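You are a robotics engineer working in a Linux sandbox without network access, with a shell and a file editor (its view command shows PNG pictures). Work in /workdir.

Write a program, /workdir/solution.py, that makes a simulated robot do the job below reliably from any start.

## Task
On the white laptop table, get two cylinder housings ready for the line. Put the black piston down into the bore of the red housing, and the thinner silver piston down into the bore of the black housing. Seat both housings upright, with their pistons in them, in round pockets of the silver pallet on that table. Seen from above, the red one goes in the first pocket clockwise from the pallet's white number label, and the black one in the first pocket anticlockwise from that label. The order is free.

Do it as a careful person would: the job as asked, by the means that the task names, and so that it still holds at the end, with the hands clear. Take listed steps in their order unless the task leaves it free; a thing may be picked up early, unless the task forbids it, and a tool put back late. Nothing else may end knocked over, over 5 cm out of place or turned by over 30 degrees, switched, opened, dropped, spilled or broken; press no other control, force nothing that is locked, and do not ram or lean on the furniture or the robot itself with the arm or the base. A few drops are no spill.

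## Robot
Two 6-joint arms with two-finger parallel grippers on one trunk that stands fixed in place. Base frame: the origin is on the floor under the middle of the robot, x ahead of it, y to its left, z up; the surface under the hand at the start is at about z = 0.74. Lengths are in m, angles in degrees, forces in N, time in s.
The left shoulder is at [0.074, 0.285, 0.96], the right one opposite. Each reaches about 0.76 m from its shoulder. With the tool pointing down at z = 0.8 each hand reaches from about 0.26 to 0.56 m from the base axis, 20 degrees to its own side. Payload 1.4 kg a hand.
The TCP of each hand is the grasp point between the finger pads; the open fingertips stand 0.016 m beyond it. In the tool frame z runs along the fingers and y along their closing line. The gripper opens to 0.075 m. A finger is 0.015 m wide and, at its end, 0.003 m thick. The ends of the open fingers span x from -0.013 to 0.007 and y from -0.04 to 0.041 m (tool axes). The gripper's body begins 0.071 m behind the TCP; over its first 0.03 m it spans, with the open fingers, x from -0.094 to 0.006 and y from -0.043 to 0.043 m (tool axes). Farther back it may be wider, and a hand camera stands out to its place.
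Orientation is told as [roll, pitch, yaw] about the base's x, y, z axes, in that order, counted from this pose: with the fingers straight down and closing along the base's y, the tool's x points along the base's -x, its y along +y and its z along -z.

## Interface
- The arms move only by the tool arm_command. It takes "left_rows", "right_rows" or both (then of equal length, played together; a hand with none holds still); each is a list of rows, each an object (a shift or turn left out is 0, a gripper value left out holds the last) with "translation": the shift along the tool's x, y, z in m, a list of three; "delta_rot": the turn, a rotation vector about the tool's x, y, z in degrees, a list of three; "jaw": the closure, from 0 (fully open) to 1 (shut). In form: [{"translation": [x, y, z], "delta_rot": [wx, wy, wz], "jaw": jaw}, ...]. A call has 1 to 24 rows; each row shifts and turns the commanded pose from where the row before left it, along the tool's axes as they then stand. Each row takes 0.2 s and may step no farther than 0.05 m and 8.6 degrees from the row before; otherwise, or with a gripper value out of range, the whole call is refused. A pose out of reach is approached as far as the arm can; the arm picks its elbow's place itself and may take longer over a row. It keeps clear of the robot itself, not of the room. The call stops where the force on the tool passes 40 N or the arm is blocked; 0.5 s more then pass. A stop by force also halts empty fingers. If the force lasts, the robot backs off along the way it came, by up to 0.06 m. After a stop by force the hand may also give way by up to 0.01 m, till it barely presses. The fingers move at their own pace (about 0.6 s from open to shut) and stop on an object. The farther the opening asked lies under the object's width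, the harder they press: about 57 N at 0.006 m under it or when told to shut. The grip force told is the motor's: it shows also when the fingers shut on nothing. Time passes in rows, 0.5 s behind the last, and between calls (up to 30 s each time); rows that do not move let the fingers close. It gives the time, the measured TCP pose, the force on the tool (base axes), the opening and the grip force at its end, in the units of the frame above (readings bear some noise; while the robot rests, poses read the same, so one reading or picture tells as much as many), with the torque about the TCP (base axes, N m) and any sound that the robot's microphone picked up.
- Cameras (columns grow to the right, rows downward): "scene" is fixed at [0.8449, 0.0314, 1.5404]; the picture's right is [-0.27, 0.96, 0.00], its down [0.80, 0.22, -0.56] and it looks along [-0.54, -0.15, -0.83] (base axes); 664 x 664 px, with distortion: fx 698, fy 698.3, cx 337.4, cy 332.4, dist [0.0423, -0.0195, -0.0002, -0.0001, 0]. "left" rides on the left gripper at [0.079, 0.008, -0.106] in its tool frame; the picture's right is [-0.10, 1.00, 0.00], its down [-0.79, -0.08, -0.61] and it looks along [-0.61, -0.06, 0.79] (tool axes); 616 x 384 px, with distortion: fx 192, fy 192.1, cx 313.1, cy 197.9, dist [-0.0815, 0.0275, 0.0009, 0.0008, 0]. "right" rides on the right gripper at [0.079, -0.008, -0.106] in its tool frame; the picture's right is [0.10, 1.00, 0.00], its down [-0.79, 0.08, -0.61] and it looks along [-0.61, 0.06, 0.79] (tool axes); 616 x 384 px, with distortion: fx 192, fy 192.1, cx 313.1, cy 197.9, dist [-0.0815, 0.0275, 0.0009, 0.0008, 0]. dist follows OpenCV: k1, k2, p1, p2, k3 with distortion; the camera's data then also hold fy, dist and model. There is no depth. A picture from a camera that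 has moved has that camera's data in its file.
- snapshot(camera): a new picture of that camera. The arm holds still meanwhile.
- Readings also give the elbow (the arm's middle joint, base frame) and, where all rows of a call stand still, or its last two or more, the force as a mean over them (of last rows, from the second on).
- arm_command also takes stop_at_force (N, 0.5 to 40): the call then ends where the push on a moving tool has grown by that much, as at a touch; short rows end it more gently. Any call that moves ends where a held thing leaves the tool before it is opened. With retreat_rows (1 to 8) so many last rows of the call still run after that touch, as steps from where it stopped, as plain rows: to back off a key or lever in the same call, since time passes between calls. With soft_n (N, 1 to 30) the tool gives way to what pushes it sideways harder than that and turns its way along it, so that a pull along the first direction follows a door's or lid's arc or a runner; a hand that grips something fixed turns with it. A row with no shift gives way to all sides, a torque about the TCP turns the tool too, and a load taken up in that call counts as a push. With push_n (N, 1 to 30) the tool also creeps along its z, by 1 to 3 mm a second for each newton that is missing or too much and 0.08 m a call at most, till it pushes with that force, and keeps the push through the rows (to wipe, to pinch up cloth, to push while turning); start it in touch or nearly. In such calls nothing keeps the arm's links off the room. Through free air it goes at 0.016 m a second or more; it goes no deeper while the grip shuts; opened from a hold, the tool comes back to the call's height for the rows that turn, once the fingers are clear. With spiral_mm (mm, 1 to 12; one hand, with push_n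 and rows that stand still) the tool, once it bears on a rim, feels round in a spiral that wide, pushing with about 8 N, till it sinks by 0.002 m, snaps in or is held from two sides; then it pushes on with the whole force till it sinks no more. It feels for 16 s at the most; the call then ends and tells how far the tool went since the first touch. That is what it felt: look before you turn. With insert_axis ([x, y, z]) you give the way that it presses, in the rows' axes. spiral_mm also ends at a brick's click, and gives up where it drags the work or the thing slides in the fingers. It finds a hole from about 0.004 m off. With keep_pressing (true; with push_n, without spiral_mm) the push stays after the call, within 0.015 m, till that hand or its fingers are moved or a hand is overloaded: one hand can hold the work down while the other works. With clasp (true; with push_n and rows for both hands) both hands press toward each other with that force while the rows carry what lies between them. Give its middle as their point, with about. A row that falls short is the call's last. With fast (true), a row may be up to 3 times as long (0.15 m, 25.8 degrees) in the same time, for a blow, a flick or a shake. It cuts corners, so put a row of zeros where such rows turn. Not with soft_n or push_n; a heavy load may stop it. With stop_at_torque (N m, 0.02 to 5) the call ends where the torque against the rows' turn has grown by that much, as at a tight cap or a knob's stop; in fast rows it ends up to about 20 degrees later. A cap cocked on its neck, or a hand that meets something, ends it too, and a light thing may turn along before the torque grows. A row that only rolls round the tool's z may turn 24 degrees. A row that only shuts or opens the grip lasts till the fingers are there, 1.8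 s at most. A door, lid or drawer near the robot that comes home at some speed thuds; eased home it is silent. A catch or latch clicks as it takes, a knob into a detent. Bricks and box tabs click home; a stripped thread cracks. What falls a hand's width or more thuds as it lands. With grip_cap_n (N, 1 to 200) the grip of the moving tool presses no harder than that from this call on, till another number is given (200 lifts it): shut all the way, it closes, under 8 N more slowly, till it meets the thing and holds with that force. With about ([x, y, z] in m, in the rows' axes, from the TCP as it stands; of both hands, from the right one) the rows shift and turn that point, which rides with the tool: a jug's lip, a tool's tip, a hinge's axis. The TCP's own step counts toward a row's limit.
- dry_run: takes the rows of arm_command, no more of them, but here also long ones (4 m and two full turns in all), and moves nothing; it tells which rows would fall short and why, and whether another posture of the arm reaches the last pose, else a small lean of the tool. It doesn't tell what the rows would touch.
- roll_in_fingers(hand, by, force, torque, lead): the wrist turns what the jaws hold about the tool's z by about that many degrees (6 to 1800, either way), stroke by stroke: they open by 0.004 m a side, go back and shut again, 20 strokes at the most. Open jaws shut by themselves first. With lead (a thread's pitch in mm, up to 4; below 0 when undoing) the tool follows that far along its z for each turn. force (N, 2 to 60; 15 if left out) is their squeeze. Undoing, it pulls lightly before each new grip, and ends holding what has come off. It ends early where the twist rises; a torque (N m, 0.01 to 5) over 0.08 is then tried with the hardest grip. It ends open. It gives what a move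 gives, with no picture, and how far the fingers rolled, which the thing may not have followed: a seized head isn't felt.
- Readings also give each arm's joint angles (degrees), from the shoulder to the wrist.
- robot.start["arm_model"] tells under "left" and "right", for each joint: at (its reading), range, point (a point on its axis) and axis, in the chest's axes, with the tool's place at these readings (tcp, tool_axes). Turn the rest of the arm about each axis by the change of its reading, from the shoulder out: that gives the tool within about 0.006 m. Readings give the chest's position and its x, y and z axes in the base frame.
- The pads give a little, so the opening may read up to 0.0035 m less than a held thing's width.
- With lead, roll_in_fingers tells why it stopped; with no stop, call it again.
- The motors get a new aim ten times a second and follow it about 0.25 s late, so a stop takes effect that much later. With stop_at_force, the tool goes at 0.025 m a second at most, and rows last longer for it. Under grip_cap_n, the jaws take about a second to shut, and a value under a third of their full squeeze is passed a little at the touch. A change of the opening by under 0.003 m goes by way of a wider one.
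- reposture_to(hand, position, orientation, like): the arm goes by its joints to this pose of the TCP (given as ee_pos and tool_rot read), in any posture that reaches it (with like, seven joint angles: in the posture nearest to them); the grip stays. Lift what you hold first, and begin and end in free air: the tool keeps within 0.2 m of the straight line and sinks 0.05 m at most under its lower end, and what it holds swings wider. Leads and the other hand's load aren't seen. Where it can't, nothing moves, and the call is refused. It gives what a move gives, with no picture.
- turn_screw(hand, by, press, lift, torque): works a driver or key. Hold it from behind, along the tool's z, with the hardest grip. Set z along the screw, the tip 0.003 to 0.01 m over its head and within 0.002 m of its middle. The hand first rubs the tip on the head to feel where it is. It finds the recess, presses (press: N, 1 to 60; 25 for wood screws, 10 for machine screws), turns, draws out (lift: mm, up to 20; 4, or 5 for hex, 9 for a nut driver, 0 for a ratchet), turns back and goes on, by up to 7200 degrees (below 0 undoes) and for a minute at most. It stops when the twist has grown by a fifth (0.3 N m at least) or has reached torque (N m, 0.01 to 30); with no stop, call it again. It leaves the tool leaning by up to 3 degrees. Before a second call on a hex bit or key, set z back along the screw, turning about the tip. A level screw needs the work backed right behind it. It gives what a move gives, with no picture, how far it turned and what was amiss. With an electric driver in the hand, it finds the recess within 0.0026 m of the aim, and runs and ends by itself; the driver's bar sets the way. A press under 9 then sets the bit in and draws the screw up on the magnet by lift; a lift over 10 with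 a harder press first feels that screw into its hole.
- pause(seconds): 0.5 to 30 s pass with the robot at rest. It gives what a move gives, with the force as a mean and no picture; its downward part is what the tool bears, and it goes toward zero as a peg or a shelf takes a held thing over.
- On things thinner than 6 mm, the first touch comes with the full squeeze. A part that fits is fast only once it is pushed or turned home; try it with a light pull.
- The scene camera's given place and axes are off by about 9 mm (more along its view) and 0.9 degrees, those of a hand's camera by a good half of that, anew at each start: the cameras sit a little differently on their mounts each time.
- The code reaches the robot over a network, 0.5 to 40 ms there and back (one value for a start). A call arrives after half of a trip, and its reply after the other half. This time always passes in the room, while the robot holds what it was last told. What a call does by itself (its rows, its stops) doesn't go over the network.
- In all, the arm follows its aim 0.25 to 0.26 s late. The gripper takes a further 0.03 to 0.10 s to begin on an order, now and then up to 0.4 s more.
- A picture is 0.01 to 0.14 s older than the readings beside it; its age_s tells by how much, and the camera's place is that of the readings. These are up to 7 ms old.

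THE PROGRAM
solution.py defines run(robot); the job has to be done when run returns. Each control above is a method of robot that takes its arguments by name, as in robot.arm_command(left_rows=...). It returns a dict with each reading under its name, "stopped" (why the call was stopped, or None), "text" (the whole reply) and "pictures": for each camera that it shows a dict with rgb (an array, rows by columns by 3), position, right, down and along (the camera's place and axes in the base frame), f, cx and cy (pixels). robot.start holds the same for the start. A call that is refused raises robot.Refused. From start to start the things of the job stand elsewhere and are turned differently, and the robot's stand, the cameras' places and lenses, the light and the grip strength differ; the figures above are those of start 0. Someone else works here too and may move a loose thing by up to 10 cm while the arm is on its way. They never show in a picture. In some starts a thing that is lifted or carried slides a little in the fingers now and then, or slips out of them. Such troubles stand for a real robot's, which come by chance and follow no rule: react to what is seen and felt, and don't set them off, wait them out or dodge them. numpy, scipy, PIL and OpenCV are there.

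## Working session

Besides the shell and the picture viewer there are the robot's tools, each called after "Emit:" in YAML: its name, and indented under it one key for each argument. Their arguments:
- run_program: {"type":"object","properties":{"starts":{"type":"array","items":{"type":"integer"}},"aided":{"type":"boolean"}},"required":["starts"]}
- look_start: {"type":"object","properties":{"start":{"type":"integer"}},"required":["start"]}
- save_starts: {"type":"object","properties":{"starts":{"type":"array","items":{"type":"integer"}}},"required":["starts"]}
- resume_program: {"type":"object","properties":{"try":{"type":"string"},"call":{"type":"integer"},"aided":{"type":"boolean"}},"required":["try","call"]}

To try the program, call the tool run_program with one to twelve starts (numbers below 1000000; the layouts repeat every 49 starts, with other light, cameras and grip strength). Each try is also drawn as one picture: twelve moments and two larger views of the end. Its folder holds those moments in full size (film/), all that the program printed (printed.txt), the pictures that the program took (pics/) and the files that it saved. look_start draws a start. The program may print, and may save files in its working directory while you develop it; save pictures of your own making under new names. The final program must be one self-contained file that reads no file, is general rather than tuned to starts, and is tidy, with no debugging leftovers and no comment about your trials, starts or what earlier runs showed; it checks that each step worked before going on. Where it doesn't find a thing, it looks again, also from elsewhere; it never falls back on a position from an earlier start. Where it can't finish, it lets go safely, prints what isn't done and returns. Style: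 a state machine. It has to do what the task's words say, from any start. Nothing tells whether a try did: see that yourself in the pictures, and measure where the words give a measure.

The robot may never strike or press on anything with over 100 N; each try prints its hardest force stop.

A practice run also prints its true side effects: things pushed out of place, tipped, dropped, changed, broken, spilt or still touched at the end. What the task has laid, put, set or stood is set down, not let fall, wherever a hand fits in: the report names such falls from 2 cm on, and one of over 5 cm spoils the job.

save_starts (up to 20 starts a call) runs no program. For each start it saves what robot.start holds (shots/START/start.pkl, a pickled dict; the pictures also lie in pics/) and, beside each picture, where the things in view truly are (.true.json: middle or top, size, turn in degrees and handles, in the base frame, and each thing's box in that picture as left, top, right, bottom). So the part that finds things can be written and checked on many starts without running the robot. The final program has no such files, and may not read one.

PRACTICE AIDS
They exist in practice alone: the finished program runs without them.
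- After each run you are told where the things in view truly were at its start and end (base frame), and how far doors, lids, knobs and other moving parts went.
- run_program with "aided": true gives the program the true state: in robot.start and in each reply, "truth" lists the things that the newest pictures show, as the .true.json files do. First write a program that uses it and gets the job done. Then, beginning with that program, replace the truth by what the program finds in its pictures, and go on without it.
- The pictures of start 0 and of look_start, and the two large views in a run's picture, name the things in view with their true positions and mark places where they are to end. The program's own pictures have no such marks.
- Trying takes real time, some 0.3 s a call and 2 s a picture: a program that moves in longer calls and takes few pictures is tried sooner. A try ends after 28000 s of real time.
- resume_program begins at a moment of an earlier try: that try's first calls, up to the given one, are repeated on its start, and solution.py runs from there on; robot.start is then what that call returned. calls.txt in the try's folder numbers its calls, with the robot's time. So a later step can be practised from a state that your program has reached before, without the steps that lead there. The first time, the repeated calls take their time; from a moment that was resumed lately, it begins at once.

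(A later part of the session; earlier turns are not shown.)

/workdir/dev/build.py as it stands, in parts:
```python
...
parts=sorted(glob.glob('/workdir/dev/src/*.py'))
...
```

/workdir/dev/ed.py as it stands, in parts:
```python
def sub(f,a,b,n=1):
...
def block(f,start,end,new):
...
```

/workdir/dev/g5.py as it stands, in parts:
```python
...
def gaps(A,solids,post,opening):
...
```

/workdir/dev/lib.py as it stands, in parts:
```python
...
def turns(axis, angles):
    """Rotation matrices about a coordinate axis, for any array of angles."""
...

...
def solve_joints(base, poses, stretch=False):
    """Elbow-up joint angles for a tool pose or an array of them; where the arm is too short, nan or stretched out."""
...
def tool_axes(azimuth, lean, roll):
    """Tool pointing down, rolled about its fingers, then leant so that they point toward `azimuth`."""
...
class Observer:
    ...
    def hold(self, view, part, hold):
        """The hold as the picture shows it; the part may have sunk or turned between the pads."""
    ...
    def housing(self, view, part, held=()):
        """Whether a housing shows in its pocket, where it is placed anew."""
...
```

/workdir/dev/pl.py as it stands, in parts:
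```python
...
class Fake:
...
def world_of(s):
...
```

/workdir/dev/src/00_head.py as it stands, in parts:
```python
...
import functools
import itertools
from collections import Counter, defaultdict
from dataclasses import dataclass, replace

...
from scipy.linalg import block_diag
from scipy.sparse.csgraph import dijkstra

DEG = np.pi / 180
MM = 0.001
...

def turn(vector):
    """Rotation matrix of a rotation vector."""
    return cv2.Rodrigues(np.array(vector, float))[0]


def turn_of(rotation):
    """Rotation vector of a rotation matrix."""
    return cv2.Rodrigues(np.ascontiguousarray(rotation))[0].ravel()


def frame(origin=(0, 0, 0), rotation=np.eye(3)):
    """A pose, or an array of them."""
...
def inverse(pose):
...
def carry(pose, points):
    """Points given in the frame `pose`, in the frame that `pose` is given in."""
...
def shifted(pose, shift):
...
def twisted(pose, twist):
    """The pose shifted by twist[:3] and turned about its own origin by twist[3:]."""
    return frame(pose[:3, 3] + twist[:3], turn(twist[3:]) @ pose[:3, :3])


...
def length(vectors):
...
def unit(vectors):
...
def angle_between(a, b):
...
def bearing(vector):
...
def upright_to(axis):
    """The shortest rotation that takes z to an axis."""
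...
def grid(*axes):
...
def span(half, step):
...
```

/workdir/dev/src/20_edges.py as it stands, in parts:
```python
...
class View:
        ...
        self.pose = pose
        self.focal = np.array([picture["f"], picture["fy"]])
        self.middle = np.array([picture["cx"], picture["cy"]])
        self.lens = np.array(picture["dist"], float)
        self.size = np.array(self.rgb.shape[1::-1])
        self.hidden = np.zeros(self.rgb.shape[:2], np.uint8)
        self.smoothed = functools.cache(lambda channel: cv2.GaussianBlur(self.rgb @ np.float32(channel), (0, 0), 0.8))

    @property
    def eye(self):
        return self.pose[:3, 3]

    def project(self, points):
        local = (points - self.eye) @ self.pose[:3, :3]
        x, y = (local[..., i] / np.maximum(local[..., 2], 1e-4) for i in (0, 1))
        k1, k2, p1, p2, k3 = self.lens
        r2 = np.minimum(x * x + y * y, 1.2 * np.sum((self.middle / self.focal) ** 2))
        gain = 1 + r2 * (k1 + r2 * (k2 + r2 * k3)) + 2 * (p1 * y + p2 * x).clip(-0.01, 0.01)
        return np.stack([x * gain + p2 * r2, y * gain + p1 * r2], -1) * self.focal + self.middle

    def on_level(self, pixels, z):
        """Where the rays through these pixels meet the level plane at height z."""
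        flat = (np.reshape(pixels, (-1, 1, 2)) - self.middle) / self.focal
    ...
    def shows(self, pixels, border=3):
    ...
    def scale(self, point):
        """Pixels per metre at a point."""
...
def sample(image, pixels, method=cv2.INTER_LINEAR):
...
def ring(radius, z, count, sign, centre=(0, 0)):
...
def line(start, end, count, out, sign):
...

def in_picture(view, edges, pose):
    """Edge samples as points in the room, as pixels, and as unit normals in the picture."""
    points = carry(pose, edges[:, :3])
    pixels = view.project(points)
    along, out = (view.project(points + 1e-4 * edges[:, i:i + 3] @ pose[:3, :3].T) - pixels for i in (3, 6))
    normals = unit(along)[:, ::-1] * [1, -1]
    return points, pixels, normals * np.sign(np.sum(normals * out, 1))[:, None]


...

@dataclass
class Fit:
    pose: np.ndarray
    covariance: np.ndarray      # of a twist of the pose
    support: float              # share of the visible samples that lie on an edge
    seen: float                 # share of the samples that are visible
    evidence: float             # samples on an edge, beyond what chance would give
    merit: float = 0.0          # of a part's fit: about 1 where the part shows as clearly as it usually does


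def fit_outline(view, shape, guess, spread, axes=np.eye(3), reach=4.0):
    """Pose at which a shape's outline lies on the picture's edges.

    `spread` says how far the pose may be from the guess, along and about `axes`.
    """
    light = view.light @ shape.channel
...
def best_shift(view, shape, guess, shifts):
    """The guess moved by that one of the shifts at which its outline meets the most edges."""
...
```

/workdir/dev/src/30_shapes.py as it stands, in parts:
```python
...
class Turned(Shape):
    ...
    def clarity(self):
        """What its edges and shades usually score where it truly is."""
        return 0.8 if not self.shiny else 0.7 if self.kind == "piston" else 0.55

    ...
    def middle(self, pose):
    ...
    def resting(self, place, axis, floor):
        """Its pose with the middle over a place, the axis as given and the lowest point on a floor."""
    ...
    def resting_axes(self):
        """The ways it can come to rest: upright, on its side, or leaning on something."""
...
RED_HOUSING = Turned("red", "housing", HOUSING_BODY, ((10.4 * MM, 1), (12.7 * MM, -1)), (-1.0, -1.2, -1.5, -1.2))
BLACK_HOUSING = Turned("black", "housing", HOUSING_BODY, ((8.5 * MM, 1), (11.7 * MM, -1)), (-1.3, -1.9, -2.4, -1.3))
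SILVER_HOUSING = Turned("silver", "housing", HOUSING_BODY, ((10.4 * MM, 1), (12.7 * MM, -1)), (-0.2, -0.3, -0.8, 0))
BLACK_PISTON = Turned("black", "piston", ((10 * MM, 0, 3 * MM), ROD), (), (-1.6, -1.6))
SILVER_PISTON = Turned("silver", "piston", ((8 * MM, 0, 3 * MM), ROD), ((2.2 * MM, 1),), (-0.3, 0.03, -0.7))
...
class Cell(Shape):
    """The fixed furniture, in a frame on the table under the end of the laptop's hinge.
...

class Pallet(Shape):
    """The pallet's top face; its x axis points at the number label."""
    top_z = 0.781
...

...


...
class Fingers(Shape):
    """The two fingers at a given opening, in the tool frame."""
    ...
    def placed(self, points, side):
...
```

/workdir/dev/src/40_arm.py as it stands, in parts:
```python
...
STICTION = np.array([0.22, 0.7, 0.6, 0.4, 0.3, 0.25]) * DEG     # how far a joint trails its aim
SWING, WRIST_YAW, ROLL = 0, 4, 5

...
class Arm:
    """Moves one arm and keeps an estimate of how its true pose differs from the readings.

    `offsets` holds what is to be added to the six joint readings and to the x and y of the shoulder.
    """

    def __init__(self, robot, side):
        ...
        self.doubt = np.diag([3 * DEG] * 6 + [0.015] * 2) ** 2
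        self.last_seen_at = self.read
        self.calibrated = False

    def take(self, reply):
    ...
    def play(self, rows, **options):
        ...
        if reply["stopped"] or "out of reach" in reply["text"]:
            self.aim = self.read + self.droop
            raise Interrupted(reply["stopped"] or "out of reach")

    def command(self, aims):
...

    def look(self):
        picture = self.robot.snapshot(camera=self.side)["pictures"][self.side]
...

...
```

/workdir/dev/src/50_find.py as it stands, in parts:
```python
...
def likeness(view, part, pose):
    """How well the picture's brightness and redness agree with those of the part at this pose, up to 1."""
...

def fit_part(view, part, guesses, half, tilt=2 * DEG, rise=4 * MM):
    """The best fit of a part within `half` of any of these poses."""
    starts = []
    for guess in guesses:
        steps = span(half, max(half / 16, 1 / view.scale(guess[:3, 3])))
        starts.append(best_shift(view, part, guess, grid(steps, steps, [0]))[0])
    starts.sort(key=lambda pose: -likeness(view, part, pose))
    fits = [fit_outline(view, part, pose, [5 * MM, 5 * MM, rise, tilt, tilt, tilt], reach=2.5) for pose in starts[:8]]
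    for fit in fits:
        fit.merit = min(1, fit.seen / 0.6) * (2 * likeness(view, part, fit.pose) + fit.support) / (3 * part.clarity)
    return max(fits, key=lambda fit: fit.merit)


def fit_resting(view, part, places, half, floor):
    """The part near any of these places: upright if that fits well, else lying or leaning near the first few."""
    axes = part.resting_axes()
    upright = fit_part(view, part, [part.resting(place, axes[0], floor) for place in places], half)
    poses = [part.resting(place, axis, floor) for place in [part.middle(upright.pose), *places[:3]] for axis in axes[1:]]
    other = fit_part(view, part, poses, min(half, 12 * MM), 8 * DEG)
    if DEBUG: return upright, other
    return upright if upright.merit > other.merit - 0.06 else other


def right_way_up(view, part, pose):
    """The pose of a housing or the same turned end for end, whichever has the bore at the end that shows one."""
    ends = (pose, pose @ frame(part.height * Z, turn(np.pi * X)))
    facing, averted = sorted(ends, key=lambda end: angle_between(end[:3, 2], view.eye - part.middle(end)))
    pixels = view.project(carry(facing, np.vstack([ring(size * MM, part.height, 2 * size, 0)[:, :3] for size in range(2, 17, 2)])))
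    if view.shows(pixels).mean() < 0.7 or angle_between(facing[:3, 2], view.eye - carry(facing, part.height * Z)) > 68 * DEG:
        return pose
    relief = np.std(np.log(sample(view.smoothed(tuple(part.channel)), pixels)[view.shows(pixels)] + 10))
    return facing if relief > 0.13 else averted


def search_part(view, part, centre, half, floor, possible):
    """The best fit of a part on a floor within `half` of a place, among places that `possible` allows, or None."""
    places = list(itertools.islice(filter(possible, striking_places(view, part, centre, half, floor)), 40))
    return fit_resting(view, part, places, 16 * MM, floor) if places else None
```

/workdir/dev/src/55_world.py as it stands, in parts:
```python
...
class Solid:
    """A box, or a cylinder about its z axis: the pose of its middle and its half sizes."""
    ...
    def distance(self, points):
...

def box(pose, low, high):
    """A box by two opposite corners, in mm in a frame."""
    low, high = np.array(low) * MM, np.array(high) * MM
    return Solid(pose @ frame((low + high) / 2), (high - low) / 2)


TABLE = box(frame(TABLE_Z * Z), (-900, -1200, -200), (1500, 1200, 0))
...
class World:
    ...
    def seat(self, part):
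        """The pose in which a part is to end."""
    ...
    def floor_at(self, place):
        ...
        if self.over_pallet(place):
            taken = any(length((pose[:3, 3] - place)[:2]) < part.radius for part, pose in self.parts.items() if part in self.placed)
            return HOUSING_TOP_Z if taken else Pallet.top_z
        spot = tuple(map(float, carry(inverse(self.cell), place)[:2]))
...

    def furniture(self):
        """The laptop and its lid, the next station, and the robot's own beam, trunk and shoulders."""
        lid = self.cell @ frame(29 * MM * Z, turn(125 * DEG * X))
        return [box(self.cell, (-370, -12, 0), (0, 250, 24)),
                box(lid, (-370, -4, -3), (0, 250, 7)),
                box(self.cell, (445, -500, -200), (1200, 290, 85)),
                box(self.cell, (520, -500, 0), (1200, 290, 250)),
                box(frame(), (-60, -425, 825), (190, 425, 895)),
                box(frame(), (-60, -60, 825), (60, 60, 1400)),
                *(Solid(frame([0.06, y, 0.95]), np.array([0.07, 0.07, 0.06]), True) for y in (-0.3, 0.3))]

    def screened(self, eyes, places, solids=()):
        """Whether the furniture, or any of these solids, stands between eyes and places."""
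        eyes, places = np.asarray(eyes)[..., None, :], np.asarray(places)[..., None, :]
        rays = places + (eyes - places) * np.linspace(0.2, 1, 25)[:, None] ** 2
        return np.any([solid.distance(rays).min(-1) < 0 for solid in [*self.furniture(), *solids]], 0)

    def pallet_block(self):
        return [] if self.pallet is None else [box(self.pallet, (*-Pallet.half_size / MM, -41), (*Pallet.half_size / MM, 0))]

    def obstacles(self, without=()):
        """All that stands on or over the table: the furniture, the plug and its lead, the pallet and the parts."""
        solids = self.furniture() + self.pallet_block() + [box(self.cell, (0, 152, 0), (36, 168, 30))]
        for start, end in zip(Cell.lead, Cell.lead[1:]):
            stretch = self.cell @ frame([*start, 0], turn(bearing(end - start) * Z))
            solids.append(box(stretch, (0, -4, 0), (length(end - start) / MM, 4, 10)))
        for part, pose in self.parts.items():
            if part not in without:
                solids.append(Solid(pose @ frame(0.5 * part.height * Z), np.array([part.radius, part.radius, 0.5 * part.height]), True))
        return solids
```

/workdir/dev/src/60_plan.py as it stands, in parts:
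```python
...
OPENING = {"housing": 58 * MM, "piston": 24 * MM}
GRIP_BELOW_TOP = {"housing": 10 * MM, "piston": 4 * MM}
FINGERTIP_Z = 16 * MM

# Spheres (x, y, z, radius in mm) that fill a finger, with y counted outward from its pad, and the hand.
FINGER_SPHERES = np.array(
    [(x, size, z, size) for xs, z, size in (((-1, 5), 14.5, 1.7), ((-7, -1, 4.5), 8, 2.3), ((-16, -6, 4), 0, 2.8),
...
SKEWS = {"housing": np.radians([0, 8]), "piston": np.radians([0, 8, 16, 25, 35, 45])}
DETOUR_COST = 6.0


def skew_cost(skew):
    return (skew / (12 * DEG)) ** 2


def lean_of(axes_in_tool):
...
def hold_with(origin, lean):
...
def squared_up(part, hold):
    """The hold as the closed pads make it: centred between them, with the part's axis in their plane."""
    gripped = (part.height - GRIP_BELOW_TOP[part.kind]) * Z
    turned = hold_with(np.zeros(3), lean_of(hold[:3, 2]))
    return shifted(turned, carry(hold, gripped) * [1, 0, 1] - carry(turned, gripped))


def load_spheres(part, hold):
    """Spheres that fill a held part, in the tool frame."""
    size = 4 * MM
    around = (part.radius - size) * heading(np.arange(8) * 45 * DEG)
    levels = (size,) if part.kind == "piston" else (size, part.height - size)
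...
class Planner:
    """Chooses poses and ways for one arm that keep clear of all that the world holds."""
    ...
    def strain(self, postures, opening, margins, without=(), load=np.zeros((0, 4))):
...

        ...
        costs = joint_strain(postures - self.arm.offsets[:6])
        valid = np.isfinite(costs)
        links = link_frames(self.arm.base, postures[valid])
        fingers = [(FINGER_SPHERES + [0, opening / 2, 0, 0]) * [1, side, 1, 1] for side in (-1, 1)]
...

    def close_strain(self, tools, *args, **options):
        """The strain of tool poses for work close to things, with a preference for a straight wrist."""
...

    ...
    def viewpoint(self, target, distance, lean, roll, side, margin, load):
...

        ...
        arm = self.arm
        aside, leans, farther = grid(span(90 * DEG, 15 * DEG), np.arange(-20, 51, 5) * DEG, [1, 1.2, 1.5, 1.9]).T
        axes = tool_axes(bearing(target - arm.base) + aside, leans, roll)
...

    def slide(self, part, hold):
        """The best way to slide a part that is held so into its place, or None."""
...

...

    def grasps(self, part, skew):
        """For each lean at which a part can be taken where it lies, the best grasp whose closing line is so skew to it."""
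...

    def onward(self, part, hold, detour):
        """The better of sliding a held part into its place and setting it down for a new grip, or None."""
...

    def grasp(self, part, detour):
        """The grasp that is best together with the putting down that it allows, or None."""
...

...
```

```bash
cd /workdir/dev; export OMP_NUM_THREADS=1
cat > /tmp/e.py <<'E'
from ed import *
# ---- head
sub('00_head.py','from scipy.sparse.csgraph import dijkstra\n','from scipy.sparse.csgraph import dijkstra\nfrom scipy.spatial.transform import Rotation\n')
block('00_head.py','def turn(','def turn_of','''def turn(vector):
    """Rotation matrix of a rotation vector, or of each of a list of them."""
    return Rotation.from_rotvec(np.array(vector, float)).as_matrix()


''')
sub('00_head.py','return frame(pose[:3, 3] + twist[:3], turn(twist[3:]) @ pose[:3, :3])','return frame(pose[..., :3, 3] + twist[..., :3], turn(twist[..., 3:]) @ pose[..., :3, :3])')
# ---- shapes
sub('20_edges.py','''def in_picture(''','''def placed_outline(pose, edges):
    """An outline given in the frame `pose`, in the frame that `pose` is given in."""
    return np.c_[carry(pose, edges[:, :3]), edges[:, 3:6] @ pose[:3, :3].T, edges[:, 6:9] @ pose[:3, :3].T, edges[:, 9]]


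def in_picture(''')
block('20_edges.py','    points = carry(pose, edges[:, :3])\n    pixels = view.project(points)\n    along','    normals = unit(along)','''    points, *directions = np.split(placed_outline(pose, edges)[:, :9], 3, axis=1)
    pixels = view.project(points)
    along, out = (view.project(points + 1e-4 * direction) - pixels for direction in directions)
''')
sub('30_shapes.py','''class Pallet(Shape):''','''class Laptop(Shape):
    """The corner of the laptop as it shows from nearby, in the cell's frame."""
    faint = 10.0
    lid = frame(29 * MM * Z, turn(125 * DEG * X))       # y runs up the lid, z out of its back
    lid_faces = np.array([-5, 7]) * MM
    screen = np.array([[-15, 200, -3], [-15, 20, -3], [-120, 20, -3]]) * MM

    @classmethod
    def outline(cls, eye):
        beside, _, behind = carry(inverse(cls.lid), eye)
        lid = [line((0, 0.01, z), (0, 0.2, z), 40, out * Z if beside > 0 else X, 1)
               for z, out in zip(cls.lid_faces, (-1, 1)) if (beside > 0) != ((behind - z) * out > 0)]
        if behind < -0.01:
            lid += [line(*cls.screen[:2], 36, X, -1), line(*cls.screen[1:], 24, -Y, -1)]
        rear, z = Cell.laptop[0, 1], MM if beside > 0 else Cell.laptop_height
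        base = [line((0, rear + 4 * MM, z), (0, 0.13, z), 30, -Z if beside > 0 else X, 1)]
        if beside > 0.02 and eye[1] > 0:
            base.append(line((0, rear, 3 * MM), (0, rear, 21 * MM), 8, -Y, 1))
        return np.vstack([placed_outline(cls.lid, edges) for edges in lid] + base)


class Pallet(Shape):''')
# ---- find
block('50_find.py','def fit_part','def search_part','''def fit_part(view, part, guesses, half, tilt=2 * DEG, rise=4 * MM):
    """The best fit of a part within `half` of any of these poses."""
    starts = []
    for guess in guesses:
        steps = span(half, max(half / 16, 1 / view.scale(guess[:3, 3])))
        starts.append(best_shift(view, part, guess, grid(steps, steps, [0])))
    by_edges = [pose for pose, _ in sorted(starts, key=lambda start: -start[1])]
    by_shades = sorted(by_edges[6:], key=lambda pose: -likeness(view, part, pose))
    spread = [5 * MM, 5 * MM, rise, tilt, tilt, tilt]
    fits = [fit_outline(view, part, pose, spread, reach=2.5) for pose in by_edges[:6] + by_shades[:3]]
    for fit in fits:
        fit.merit = min(1, fit.seen / 0.6) * (likeness(view, part, fit.pose) + fit.support) / part.clarity
    return max(fits, key=lambda fit: fit.merit)


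def fit_resting(view, part, places, half, floor):
    """The part near any of these places: upright, unless it fits clearly better lying or leaning."""
    axes = part.resting_axes()
    upright = fit_part(view, part, [part.resting(place, axes[0], floor) for place in places], half)
    places = [part.middle(upright.pose), *places[:3]]
    poses = [part.resting(place, axis, floor) for place in places for axis in axes[1:]]
    other = fit_part(view, part, poses, min(half, 12 * MM), 8 * DEG)
    other.merit -= 0.15 if part.shiny else 0.06
    return max(upright, other, key=lambda fit: fit.merit)


def right_way_up(view, part, pose, presumed_axis):
    """A housing's pose or the same turned end for end: as the end that shows tells, else as presumed."""
    ends = (pose, pose @ frame(part.height * Z, turn(np.pi * X)))
    facing, averted = sorted(ends, key=lambda end: angle_between(end[:3, 2], view.eye - part.middle(end)))
    face = np.vstack([ring(size * MM, part.height, 2 * size, 0)[:, :3] for size in range(2, 17, 2)])
    pixels = view.project(carry(facing, face))
    slant = angle_between(facing[:3, 2], view.eye - carry(facing, part.height * Z))
    if view.shows(pixels).mean() < 0.7 or slant > 68 * DEG:
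        return max(ends, key=lambda end: end[:3, 2] @ presumed_axis)
    relief = np.std(np.log(sample(view.smoothed(tuple(part.channel)), pixels)[view.shows(pixels)] + 10))
    return facing if relief > 0.13 else averted


''')
sub('30_shapes.py','return 0.8 if not self.shiny else 0.7 if self.kind == "piston" else 0.55','return 1.55 if not self.shiny else 1.3 if self.kind == "piston" else 1.1')
# ---- world
sub('55_world.py','''

def box(pose''','''
    def blocks(self, starts, ends):
        """Whether the straight ways between these points pass through it; a cylinder counts as a box."""
        start, step = (starts - self.pose[:3, 3]) @ self.pose[:3, :3], (ends - starts) @ self.pose[:3, :3] + 1e-12
        near, far = np.sort([(-self.half - start) / step, (self.half - start) / step], 0)
        return np.maximum(near.max(-1), 0) < np.minimum(far.min(-1), 1)


def box(pose''')
sub('55_world.py','''            taken = any(length((pose[:3, 3] - place)[:2]) < part.radius for part, pose in self.parts.items() if part in self.placed)
''','''            seated = self.placed.intersection(self.pocket_sides)
            taken = any(length((self.seat(housing)[:3, 3] - place)[:2]) < housing.radius for housing in seated)
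''')
block('55_world.py','    def furniture',None,'''    def furniture(self):
        """The laptop with its lid, plug and lead, the next station, and the robot's own beam, trunk and shoulders."""
        solids = [box(self.cell, (-370, -12, 0), (0, 250, 24)),
                  box(self.cell @ Laptop.lid, (-370, -4, -4), (0, 250, 7)),
                  box(self.cell, (0, 152, 0), (36, 168, 30)),
                  box(self.cell, (445, -500, -200), (1200, 290, 85)),
                  box(self.cell, (520, -500, 0), (1200, 290, 250)),
                  box(frame(), (-60, -425, 825), (190, 425, 895)),
                  box(frame(), (-60, -60, 825), (60, 60, 1400)),
                  *(Solid(frame([0.06, y, 0.985]), np.array([0.07, 0.07, 0.095]), True) for y in (-0.3, 0.3))]
        for start, end in zip(Cell.lead, Cell.lead[1:]):
            stretch = self.cell @ frame([*start, 0], turn(bearing(end - start) * Z))
            solids.append(box(stretch, (0, -4, 0), (length(end - start) / MM, 4, 15 if start[0] < 0.1 else 10)))
        return solids

    def obstacles(self, without=()):
        """All that stands on or over the table: the furniture, the pallet and the parts."""
        solids = self.furniture()
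        if self.pallet is not None:
            solids.append(box(self.pallet, (*-Pallet.half_size / MM, -41), (*Pallet.half_size / MM, 0)))
        for part, pose in self.parts.items():
            if part not in without:
                half = np.array([part.radius, part.radius, 0.5 * part.height])
                solids.append(Solid(pose @ frame(half[2] * Z), half, True))
        return solids


def screened(solids, eyes, place, size=10 * MM):
    """For each eye, the share of a ball round a place that those solids hide which are not at the place itself."""
    points = place + size * np.r_[np.eye(3), -np.eye(3)]
    others = [solid for solid in solids if solid.distance(place) > 3 * MM]
    return np.any([solid.blocks(points, eyes[..., None, :]) for solid in others], 0).mean(-1)
''')
# ---- arm
sub('40_arm.py','''SWING, WRIST_YAW''','''OFFSET_DRIFT, DRIFT_SPAN = 1 * DEG, 50 * DEG                    # how much the offsets change, over how far a move
SWING, WRIST_YAW''')
sub('40_arm.py','''    `offsets` holds what is to be added to the six joint readings and to the x and y of the shoulder.
''','''    `offsets` holds what is to be added to the six joint readings and to the x and y of the shoulder, `doubt` their
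    covariance. They change with the posture, so away from the last picture they fall back to their usual values.
''')
sub('40_arm.py','''        self.last_seen_at = self.read
        self.calibrated = False
''','''        self.usual_offsets, self.usual_doubt = self.offsets, self.doubt
        self.calibrated = False
        self.last_seen_at = self.read
        self.stopped_at = []
''')
sub('40_arm.py','''            self.aim = self.read + self.droop
            raise''','''            self.aim = self.read + self.droop
            self.stopped_at.append(self.joints)
            raise''')
block('40_arm.py','    def look(self):','        self.last_seen_at = self.read\n        view','''    def keep_calibration(self):
        self.usual_offsets, self.usual_doubt = self.offsets, self.doubt + np.diag([OFFSET_DRIFT] * 6 + [0, 0]) ** 2
        self.calibrated = True

    def look(self):
        picture = self.robot.snapshot(camera=self.side)["pictures"][self.side]
        moved = length((self.read - self.last_seen_at) * [1, 1, 1, 1, 1, 0.5]) + 2 * DEG
        if self.calibrated:
            kept = np.exp(-0.5 * (moved / DRIFT_SPAN) ** 2)
            self.offsets = kept * self.offsets + (1 - kept) * self.usual_offsets
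            self.doubt = kept ** 2 * self.doubt + (1 - kept ** 2) * self.usual_doubt
        else:
            self.doubt = self.doubt + np.diag([OFFSET_DRIFT * moved / DRIFT_SPAN] * 6 + [0, 0]) ** 2
''')
# ---- plan
sub('60_plan.py','''GRIP_BELOW_TOP = {"housing": 10 * MM, "piston": 4 * MM}
FINGERTIP_Z = 16 * MM
''','''FINGERTIP_Z = 16 * MM
FAR, NEAR, AT_PART = range(3)                                       # the stops on the way to a grasp
STAND_OFFS = np.array([60, 28, 0]) * MM
''')
sub('30_shapes.py','''    @property
    def lying_tilt''','''    @property
    def grip_point(self):
        return (self.height - (10 * MM if self.kind == "housing" else 3 * MM)) * Z

    @property
    def grip_width(self):
        return 2 * self.cylinders[-1][0]

    @property
    def lying_tilt''')
sub('60_plan.py','''    gripped = (part.height - GRIP_BELOW_TOP[part.kind]) * Z
    turned = hold_with(np.zeros(3), lean_of(hold[:3, 2]))
    return shifted(turned, carry(hold, gripped) * [1, 0, 1] - carry(turned, gripped))
''','''    turned = hold_with(np.zeros(3), lean_of(hold[:3, 2]))
    return shifted(turned, carry(hold, part.grip_point) * [1, 0, 1] - carry(turned, part.grip_point))


def finger_height(hold):
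    """How far the fingertips stay above the foot of a held part."""
    return carry(inverse(hold), Fingers.corners)[:, 2].min()
''')
block('60_plan.py','@dataclass\nclass Grasp','@dataclass\nclass Slide','''@dataclass
class Grasp:
    cost: float
    stops: np.ndarray           # poses of the tool on the way in, counted from the part's grip point
    opening: float

    @property
    def axes(self):
        return self.stops[..., AT_PART, :3, :3]

    def tool(self, part, pose, stop=AT_PART):
        return shifted(self.stops[..., stop, :, :], carry(pose, part.grip_point))


''')
sub('60_plan.py','''        valid = np.isfinite(costs)
''','''        for stop in self.arm.stopped_at:
            costs += 4 * np.nan_to_num(np.exp(-0.5 * (length(postures - stop) / (8 * DEG)) ** 2))
        valid = np.isfinite(costs)
''')
block('60_plan.py','    def close_strain','    def way','''    def close_strain(self, tools, opening, most=25, **options):
        """The strain of tool poses for work close to things, with a preference for a straight wrist."""
        postures = solve_joints(self.arm.base, tools)
        costs = self.strain(postures, opening, (8 * MM, 20 * MM), **options)
        costs += np.nan_to_num(0.5 * postures[..., WRIST_YAW] ** 2 + 0.15 * postures[..., ROLL] ** 2)
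        return np.where(costs < most, costs, np.inf)

''')
block('60_plan.py','        aside, leans, farther = grid(span(90','    def slide(self','''        rolls = [0] if len(load) else span(60 * DEG, 30 * DEG)
        aside, leans, rolled, farther = grid(span(90 * DEG, 15 * DEG), np.arange(-20, 51, 5) * DEG, rolls, [1, 1.2, 1.5, 1.9]).T
        axes = tool_axes(bearing(target - arm.base) + aside, leans, roll + rolled)
        sights = (axes @ unit(np.array([-0.33, 0, 1]))) * distance * farther[:, None]
        postures = solve_joints(arm.base, frame(target - sights - axes @ arm.mount[:3, 3], axes))
        costs = self.strain(postures, arm.width, (margin, margin), load=load)
        costs += (aside - side) ** 2 + 3 * (leans - lean) ** 2 + 3 * rolled ** 2 + 2 * (farther - 1)
        costs += 12 * screened(self.world.obstacles(), target - sights, target)
        return postures[costs.argmin()] if costs.min() < 16 else None

''')
block('60_plan.py','    def grasps(self','    def onward','''    def grasp_costs(self, part, grasps, most=25):
        """What each of an array of grasps costs at the part, open and closed, and at the stops before it."""
        pose, solids = self.world.parts[part], self.world.obstacles()
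        strain = functools.partial(self.close_strain, most=most, without=[part])
        costs = strain(grasps.tool(part, pose), grasps.opening)
        left = np.isfinite(costs)
        costs[left] = np.maximum(costs[left], strain(grasps.tool(part, pose)[left], part.grip_width))
        for stop in (NEAR, FAR):
            left = np.isfinite(costs)
            tools = grasps.tool(part, pose, stop)[left]
            costs[left] += 0.5 * strain(tools, grasps.opening)
            costs[left] += 2.5 * screened(solids, (tools @ self.arm.mount)[:, :3, 3], part.middle(pose))
        for failed in self.world.failed_grips[part]:
            costs += 1.5 * np.exp(4 * (np.sum(grasps.axes * failed, (1, 2)) - 3))
        return costs + skew_cost(np.arcsin(grasps.axes[:, :, 1] @ pose[:3, 2]))

    def grasps(self, part, skew):
        """For each lean at which a part can be taken, the best straight grasp whose closing line is so skew to it."""
        pose, found = self.world.parts[part], {}
        aside, leans, skews = grid(span(175 * DEG, 7 * DEG), span(145 * DEG, 5 * DEG), sorted({-skew, skew})).T
        spins = bearing(pose[:3, 3] - self.arm.base) + aside
        axes = upright_to(pose[:3, 2]) @ turns(Z, spins) @ turns(X, skews) @ tool_axes(0, leans, 0)
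        downward = axes[:, 2, 2] < -0.45
        axes, leans = axes[downward, None], leans[downward]
        for (bite, shallow), slant in itertools.product(((6 * MM, 0), (3 * MM, 1.5)), (0, 3)):
            away = unit(Z - slant * axes[..., 2] - axes[..., 1] * axes[..., 2:, 1])
            stops = frame(STAND_OFFS[:, None] * away - axes[..., 2] * (FINGERTIP_Z - bite), axes)
            costs = self.grasp_costs(part, Grasp(0, stops, OPENING[part.kind])) + shallow + 0.07 * slant
            for index in np.flatnonzero(np.isfinite(costs)):
                if leans[index] not in found or costs[index] < found[leans[index]].cost:
                    found[leans[index]] = Grasp(costs[index], stops[index], OPENING[part.kind])
        return sorted(found.values(), key=lambda grasp: grasp.cost)

    def bent_grasps(self, part, opening, choices):
        """The grasps and bent ways in that rows of choices, within BENT_GRASP, stand for; each with its cost."""
        azimuth, lean, roll, off_middle, bite, slant = choices[:, :6].T
        pose, axes = self.world.parts[part], tool_axes(azimuth, lean, roll)
        at_part = frame(-off_middle[:, None] * axes[..., 0] - (FINGERTIP_Z - bite)[:, None] * axes[..., 2], axes)
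        near = shifted(at_part, -STAND_OFFS[NEAR] * (axes @ turns(Y, slant))[..., 2])
        grasps = Grasp(0, np.stack([twisted(near, choices[:, 6:]), near, at_part], 1), opening)
        costs = self.grasp_costs(part, grasps, np.inf)
        costs += 0.5 * (6 * MM - bite) / MM + (off_middle / (4 * MM)) ** 2 + np.sum(choices[:, 9:] ** 2, 1) / 0.3
        left = np.isfinite(costs)
        at_part, near, far = (grasps.tool(part, pose, stop)[left] for stop in (AT_PART, NEAR, FAR))
        strain = functools.partial(self.close_strain, opening=opening, most=np.inf, without=[part])
        costs[left] += 0.5 * strain(shifted(at_part, (near - at_part)[:, :3, 3] / 2))
        for tools in (twisted(near, choices[left, 6:] / 3), twisted(near, choices[left, 6:] / 1.5), shifted(far, 0.03 * Z)):
            costs[left] += 0.3 * strain(tools, load=np.array([[0, 0, 22, 10]]) * MM)
        return replace(grasps, cost=costs + 0.25 * (OPENING[part.kind] - opening) / MM)

    def bent_grasp(self, part, opening):
        """A grasp for a narrow place, found by scattering tries ever more closely round the best ones so far."""
        random, (low, high) = np.random.default_rng(len(self.world.failed_grips[part])), BENT_GRASP.T
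        choices = random.uniform(low, high, (40000, len(low)))
        for spread in np.geomspace(0.15, 0.01, 30):
            grasps = self.bent_grasps(part, opening, choices)
            order = np.argsort(grasps.cost)[:25]
            steps = random.normal(0, spread, (500, len(low))) * (high - low) * (random.random((500, len(low))) < 0.35)
            choices = np.r_[choices[order], (random.choice(choices[order], 500) + steps).clip(low, high)]
        return Grasp(grasps.cost[order[0]], grasps.stops[order[0]], opening)

''')
sub('60_plan.py','''DETOUR_COST = 6.0
''','''DETOUR_COST = 6.0
# The ranges of a bent grasp: the tool's azimuth, lean and roll; where the pads meet the part, across and from their
# tips; the slant of the first draw back; and the shift and the turn of the second.
BENT_GRASP = np.r_[np.radians([(-200, 200), (0, 75), (-200, 200)]), np.array([(-7, 3), (3, 6)]) * MM,
                   np.radians([(-80, 80)]), np.array([(-70, 70), (-70, 70), (0, 70)]) * MM, np.radians([(-25, 25)] * 3)]
HARD_GRASP, HOPELESS_GRASP = 6.0, 60.0                              # costs
''')
block('60_plan.py','    def grasp(self, part, detour)',None,'''    def with_onward(self, part, grasp, detour):
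        """The grasp with the cost of the best putting down that it allows added to its own."""
        pose = self.world.parts[part]
        step = self.onward(part, squared_up(part, inverse(grasp.tool(part, pose)) @ pose), detour)
        return replace(grasp, cost=grasp.cost + (step.cost if step else np.inf))

    def grasp(self, part, detour, bent_too):
        """The grasp that is best together with the putting down that it allows; its cost is infinite if none will do."""
        best, by_cost = Grasp(np.inf, None, None), operator.attrgetter("cost")
        for skew in SKEWS[part.kind]:
            for grasp in self.grasps(part, skew) if skew_cost(skew) + 1 < best.cost else []:
                if grasp.cost < best.cost:
                    best = min(best, self.with_onward(part, grasp, detour), key=by_cost)
        if bent_too and part.kind == "piston" and best.cost > HARD_GRASP + detour:
            grasp = min((self.bent_grasp(part, opening) for opening in (OPENING["piston"], 18 * MM)), key=by_cost)
            if grasp.cost < HOPELESS_GRASP:
                best = min(best, self.with_onward(part, grasp, detour), key=by_cost)
        return best

    def still_suits(self, grasp, part, planned):
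        """Whether a grasp that was planned for one pose of a part will do for the pose that it has now."""
        pose = self.world.parts[part]
        if length(pose[:3, 3] - planned[:3, 3]) > 20 * MM or angle_between(pose[:3, 2], planned[:3, 2]) > 6 * DEG:
            return False
        return self.close_strain(grasp.tool(part, pose)[None], grasp.opening, np.inf, without=[part])[0] < grasp.cost + 2
''')
sub('00_head.py','import itertools\n','import itertools\nimport operator\n')
E
PYTHONPATH=. python /tmp/e.py; python build.py --lib
cat > g6.py <<'E'
from pl import *
from g5 import gaps
for s in map(int,sys.argv[1:]):
    W=world_of(s);R=Fake(s);part=SILVER_PISTON;pose=W.parts[part]
    if SILVER_HOUSING not in W.parts: W.parts[SILVER_HOUSING]=W.cell@frame([.052,-.05,0])
    for p in (RED_HOUSING,BLACK_HOUSING): W.parts[p]=W.seat(p)
    W.parts.pop(BLACK_PISTON,None)
    F=W.obstacles([part]);solids=[TABLE,F[0],F[1],Solid(W.parts[SILVER_HOUSING]@frame(.0125*Z),np.array([.02,.02,.0125]),True)];names=['table','base','lid','sh']
    print(s,(carry(inverse(W.cell),pose[:3,3])/MM).round())
    for side in (['left','right'] if s==38 else ['right']):
        A=Arm(R,side);P=Planner(A,W);t0=time.time()
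        G=[P.grasp(part,6,False)]+[P.bent_grasp(part,o) for o in (.024,.018)]
        for g in G:
            if not np.isfinite(g.cost): print('  none');continue
            T=np.array([g.tool(part,pose,k) for k in (2,1,0)]);q=solve_joints(A.base,T);Gp=gaps(A,solids,q,g.opening);m=np.min([x.min(0) for x in Gp.values()],0)
            H=inverse(T[0])@pose;on=P.onward(part,squared_up(part,H),6)
            print(f'  c{g.cost:.1f} skew {np.arcsin(T[0,2,1])/DEG:.0f} lean {lean_of(T[0,2,:3])/DEG:.0f} pt',(carry(H,part.grip_point)/MM).round()[::2],'gaps',(m/MM).round(),'q',(q[0]/DEG).round().astype(int),[k+':'+names[int(x[:,0].argmin())] for k,x in Gp.items() if x[:,0].min()<m[0]+.003],
              'scr',screened(W.obstacles(),(T@A.mount)[:,:3,3],part.middle(pose)).round(1),'far',((T[2]-T[0])[:3,3]@W.cell[:3,:3]/MM).round(),type(on).__name__[:2],on and round(on.cost))
        print('  ',round(time.time()-t0),'s',flush=True)
E
(timeout 560 python g6.py 17 42 43 46 8 > /tmp/o1 2>&1 & timeout 560 python g6.py 47 5 38 44 > /tmp/o2 2>&1; wait); cat /tmp/o1 /tmp/o2
```

```text
17 [ -7. -55.   0.]
  c12.6 skew -16 lean -20 pt [ 0. 10.] gaps [3. 4. 6.] q [ -3  64  62  61  24 -32] ['fing:sh'] scr [1. 1. 1.] far [18. 13. 56.] Sl 3
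  c5.2 skew -6 lean -23 pt [ 2. 10.] gaps [ 4.  8. 26.] q [ -3  65  60  65  21 -48] ['fing:lid'] scr [1. 1. 0.] far [64. 52. 32.] Sl 3
  c6.6 skew -5 lean -32 pt [-2. 11.] gaps [ 3. 10. 22.] q [  0  67  61  66  30 -55] ['fing:sh'] scr [1.  0.3 0. ] far [37.  7. 32.] Sl 4
   46 s
42 [ -3. -63.   0.]
  c17.0 skew -16 lean -15 pt [ 0. 10.] gaps [3. 4. 3.] q [  0  67  53  62  22 -35] ['fing:sh'] scr [1. 1. 1.] far [13. 15. 57.] Se 6
  c7.6 skew -10 lean -30 pt [-0. 12.] gaps [ 2. 12. 19.] q [  4  70  53  65  31 -56] ['fing:lid'] scr [1.  0.3 0. ] far [36. 24. 43.] Se 6
  c8.4 skew -11 lean -31 pt [-1. 12.] gaps [ 3. 10. 49.] q [  5  69  56  62  32 -56] ['fing:lid'] scr [1.  0.3 0. ] far [56. 54. 71.] Se 6
   47 s
43 [-20. -78.   0.]
  c26.2 skew -35 lean -20 pt [ 0. 13.] gaps [2. 4. 3.] q [ -6  72  51  56  40 -28] ['fing:sh'] scr [1. 1. 1.] far [25. 28. 47.] Sl 2
  c13.9 skew -26 lean -19 pt [ 3. 10.] gaps [ 3.  7. 45.] q [ -8  70  52  56  32 -37] ['fing:lid'] scr [1.  1.  0.2] far [113.  12.  57.] Sl 2
  c15.1 skew -26 lean -20 pt [ 3. 13.] gaps [ 3.  9. 31.] q [ -7  70  53  56  32 -39] ['fing:lid'] scr [1. 1. 0.] far [105.  19.  40.] Sl 2
   39 s
46 [-20. -80.   0.]
  c23.7 skew -35 lean -20 pt [-0. 13.] gaps [2. 5. 4.] q [ -6  72  50  57  40 -28] ['fing:sh'] scr [1. 1. 1.] far [25. 28. 47.] Sl 3
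  c15.0 skew -27 lean -19 pt [ 2. 10.] gaps [ 2.  7. 36.] q [ -8  70  52  56  32 -37] ['fing:lid'] scr [1. 1. 1.] far [56. 64. 91.] Sl 3
  c15.9 skew -26 lean -19 pt [ 3. 10.] gaps [ 2.  7. 39.] q [ -8  70  52  56  32 -38] ['fing:lid'] scr [1. 1. 1.] far [60. 61. 88.] Sl 3
   36 s
8 [  15. -101.    0.]
  c4.2 skew -16 lean 45 pt [-0. 10.] gaps [ 7. 13. 22.] q [-4 54 82 30 46 49] ['fing:table', 'body:lid'] scr [0.7 0.  0. ] far [16. -5. 58.] Sl 0
  c2.0 skew -10 lean 12 pt [ 0. 10.] gaps [11. 19. 29.] q [-13  59  65  47  12  11] ['fing:table', 'body:lid', 'wrist:lid'] scr [1. 0. 0.] far [73.  5. 16.] Sl 2
  c3.5 skew -10 lean 12 pt [ 0. 10.] gaps [11. 20. 27.] q [-13  59  64  47  12  11] ['fing:table', 'body:lid', 'wrist:lid'] scr [1. 0. 0.] far [70. -4. 15.] Sl 2
   35 s
47 [-31. -77.   0.]
  c16.1 skew -25 lean -25 pt [-0. 10.] gaps [7. 6. 4.] q [ -3  67  62  69  31 -10] ['fing:sh', 'body:lid'] scr [1. 1. 1.] far [28. 13. 51.] Sl 3
  c7.8 skew -18 lean -7 pt [ 1. 10.] gaps [ 6. 15. 26.] q [-12  61  65  65  16  15] ['body:lid', 'wrist:lid'] scr [1. 1. 0.] far [ 86. -39.  14.] Sl 2
  c8.1 skew -9 lean -26 pt [ 2. 10.] gaps [ 2.  8. 11.] q [ -4  66  62  70  22 -31] ['fing:lid'] scr [1. 1. 0.] far [95. -4. 22.] Sl 3
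   48 s
5 [-31. -41.   0.]
  none
  c1059.5 skew -30 lean -25 pt [ 3. 12.] gaps [-7. -0. 13.] q [ -5  71  54  63  38 -24] ['fing:lid'] scr [1. 1. 1.] far [ 61. -42.  27.] Sl 2
  c970.0 skew -32 lean -26 pt [ 3. 12.] gaps [-6.  2. 27.] q [ -5  73  50  66  39 -21] ['fing:lid'] scr [1. 1. 1.] far [ 72. -52.  35.] Sl 2
   45 s
38 [-37. -59.   0.]
  none
  c372.2 skew -63 lean 24 pt [ 3. 12.] gaps [-3.  4. 51.] q [  3  92  29  -5  18 -70] ['fing:sh', 'body:sh'] scr [1.  0.8 0. ] far [101. -15.  69.] Sl 2
  c206.6 skew -63 lean 26 pt [ 3. 13.] gaps [-2.  5. 59.] q [  3  92  30  -6  17 -69] ['fing:lid', 'body:sh'] scr [1.  0.8 0.2] far [103.  28.  82.] Sl 2
   23 s
  none
  none
  none
   10 s
44 [ 50. -96.   0.]
  c2.0 skew -8 lean 40 pt [ 0. 10.] gaps [ 9. 23. 26.] q [ 1 59 69 58 40 86] ['fing:sh'] scr [0.2 0.  0. ] far [ 6. -5. 59.] Sl 0
  c0.0 skew -0 lean 8 pt [-0. 10.] gaps [12. 21. 24.] q [-9 54 72 45  0  0] ['fing:sh'] scr [0.2 0.  0. ] far [19.  6. 29.] Se 6
  c1.5 skew -0 lean 7 pt [ 0. 10.] gaps [14. 29. 29.] q [-9 55 71 47  0 -1] ['fing:sh'] scr [0.2 0.  0. ] far [23. 16. 36.] Se 6
   43 s
```

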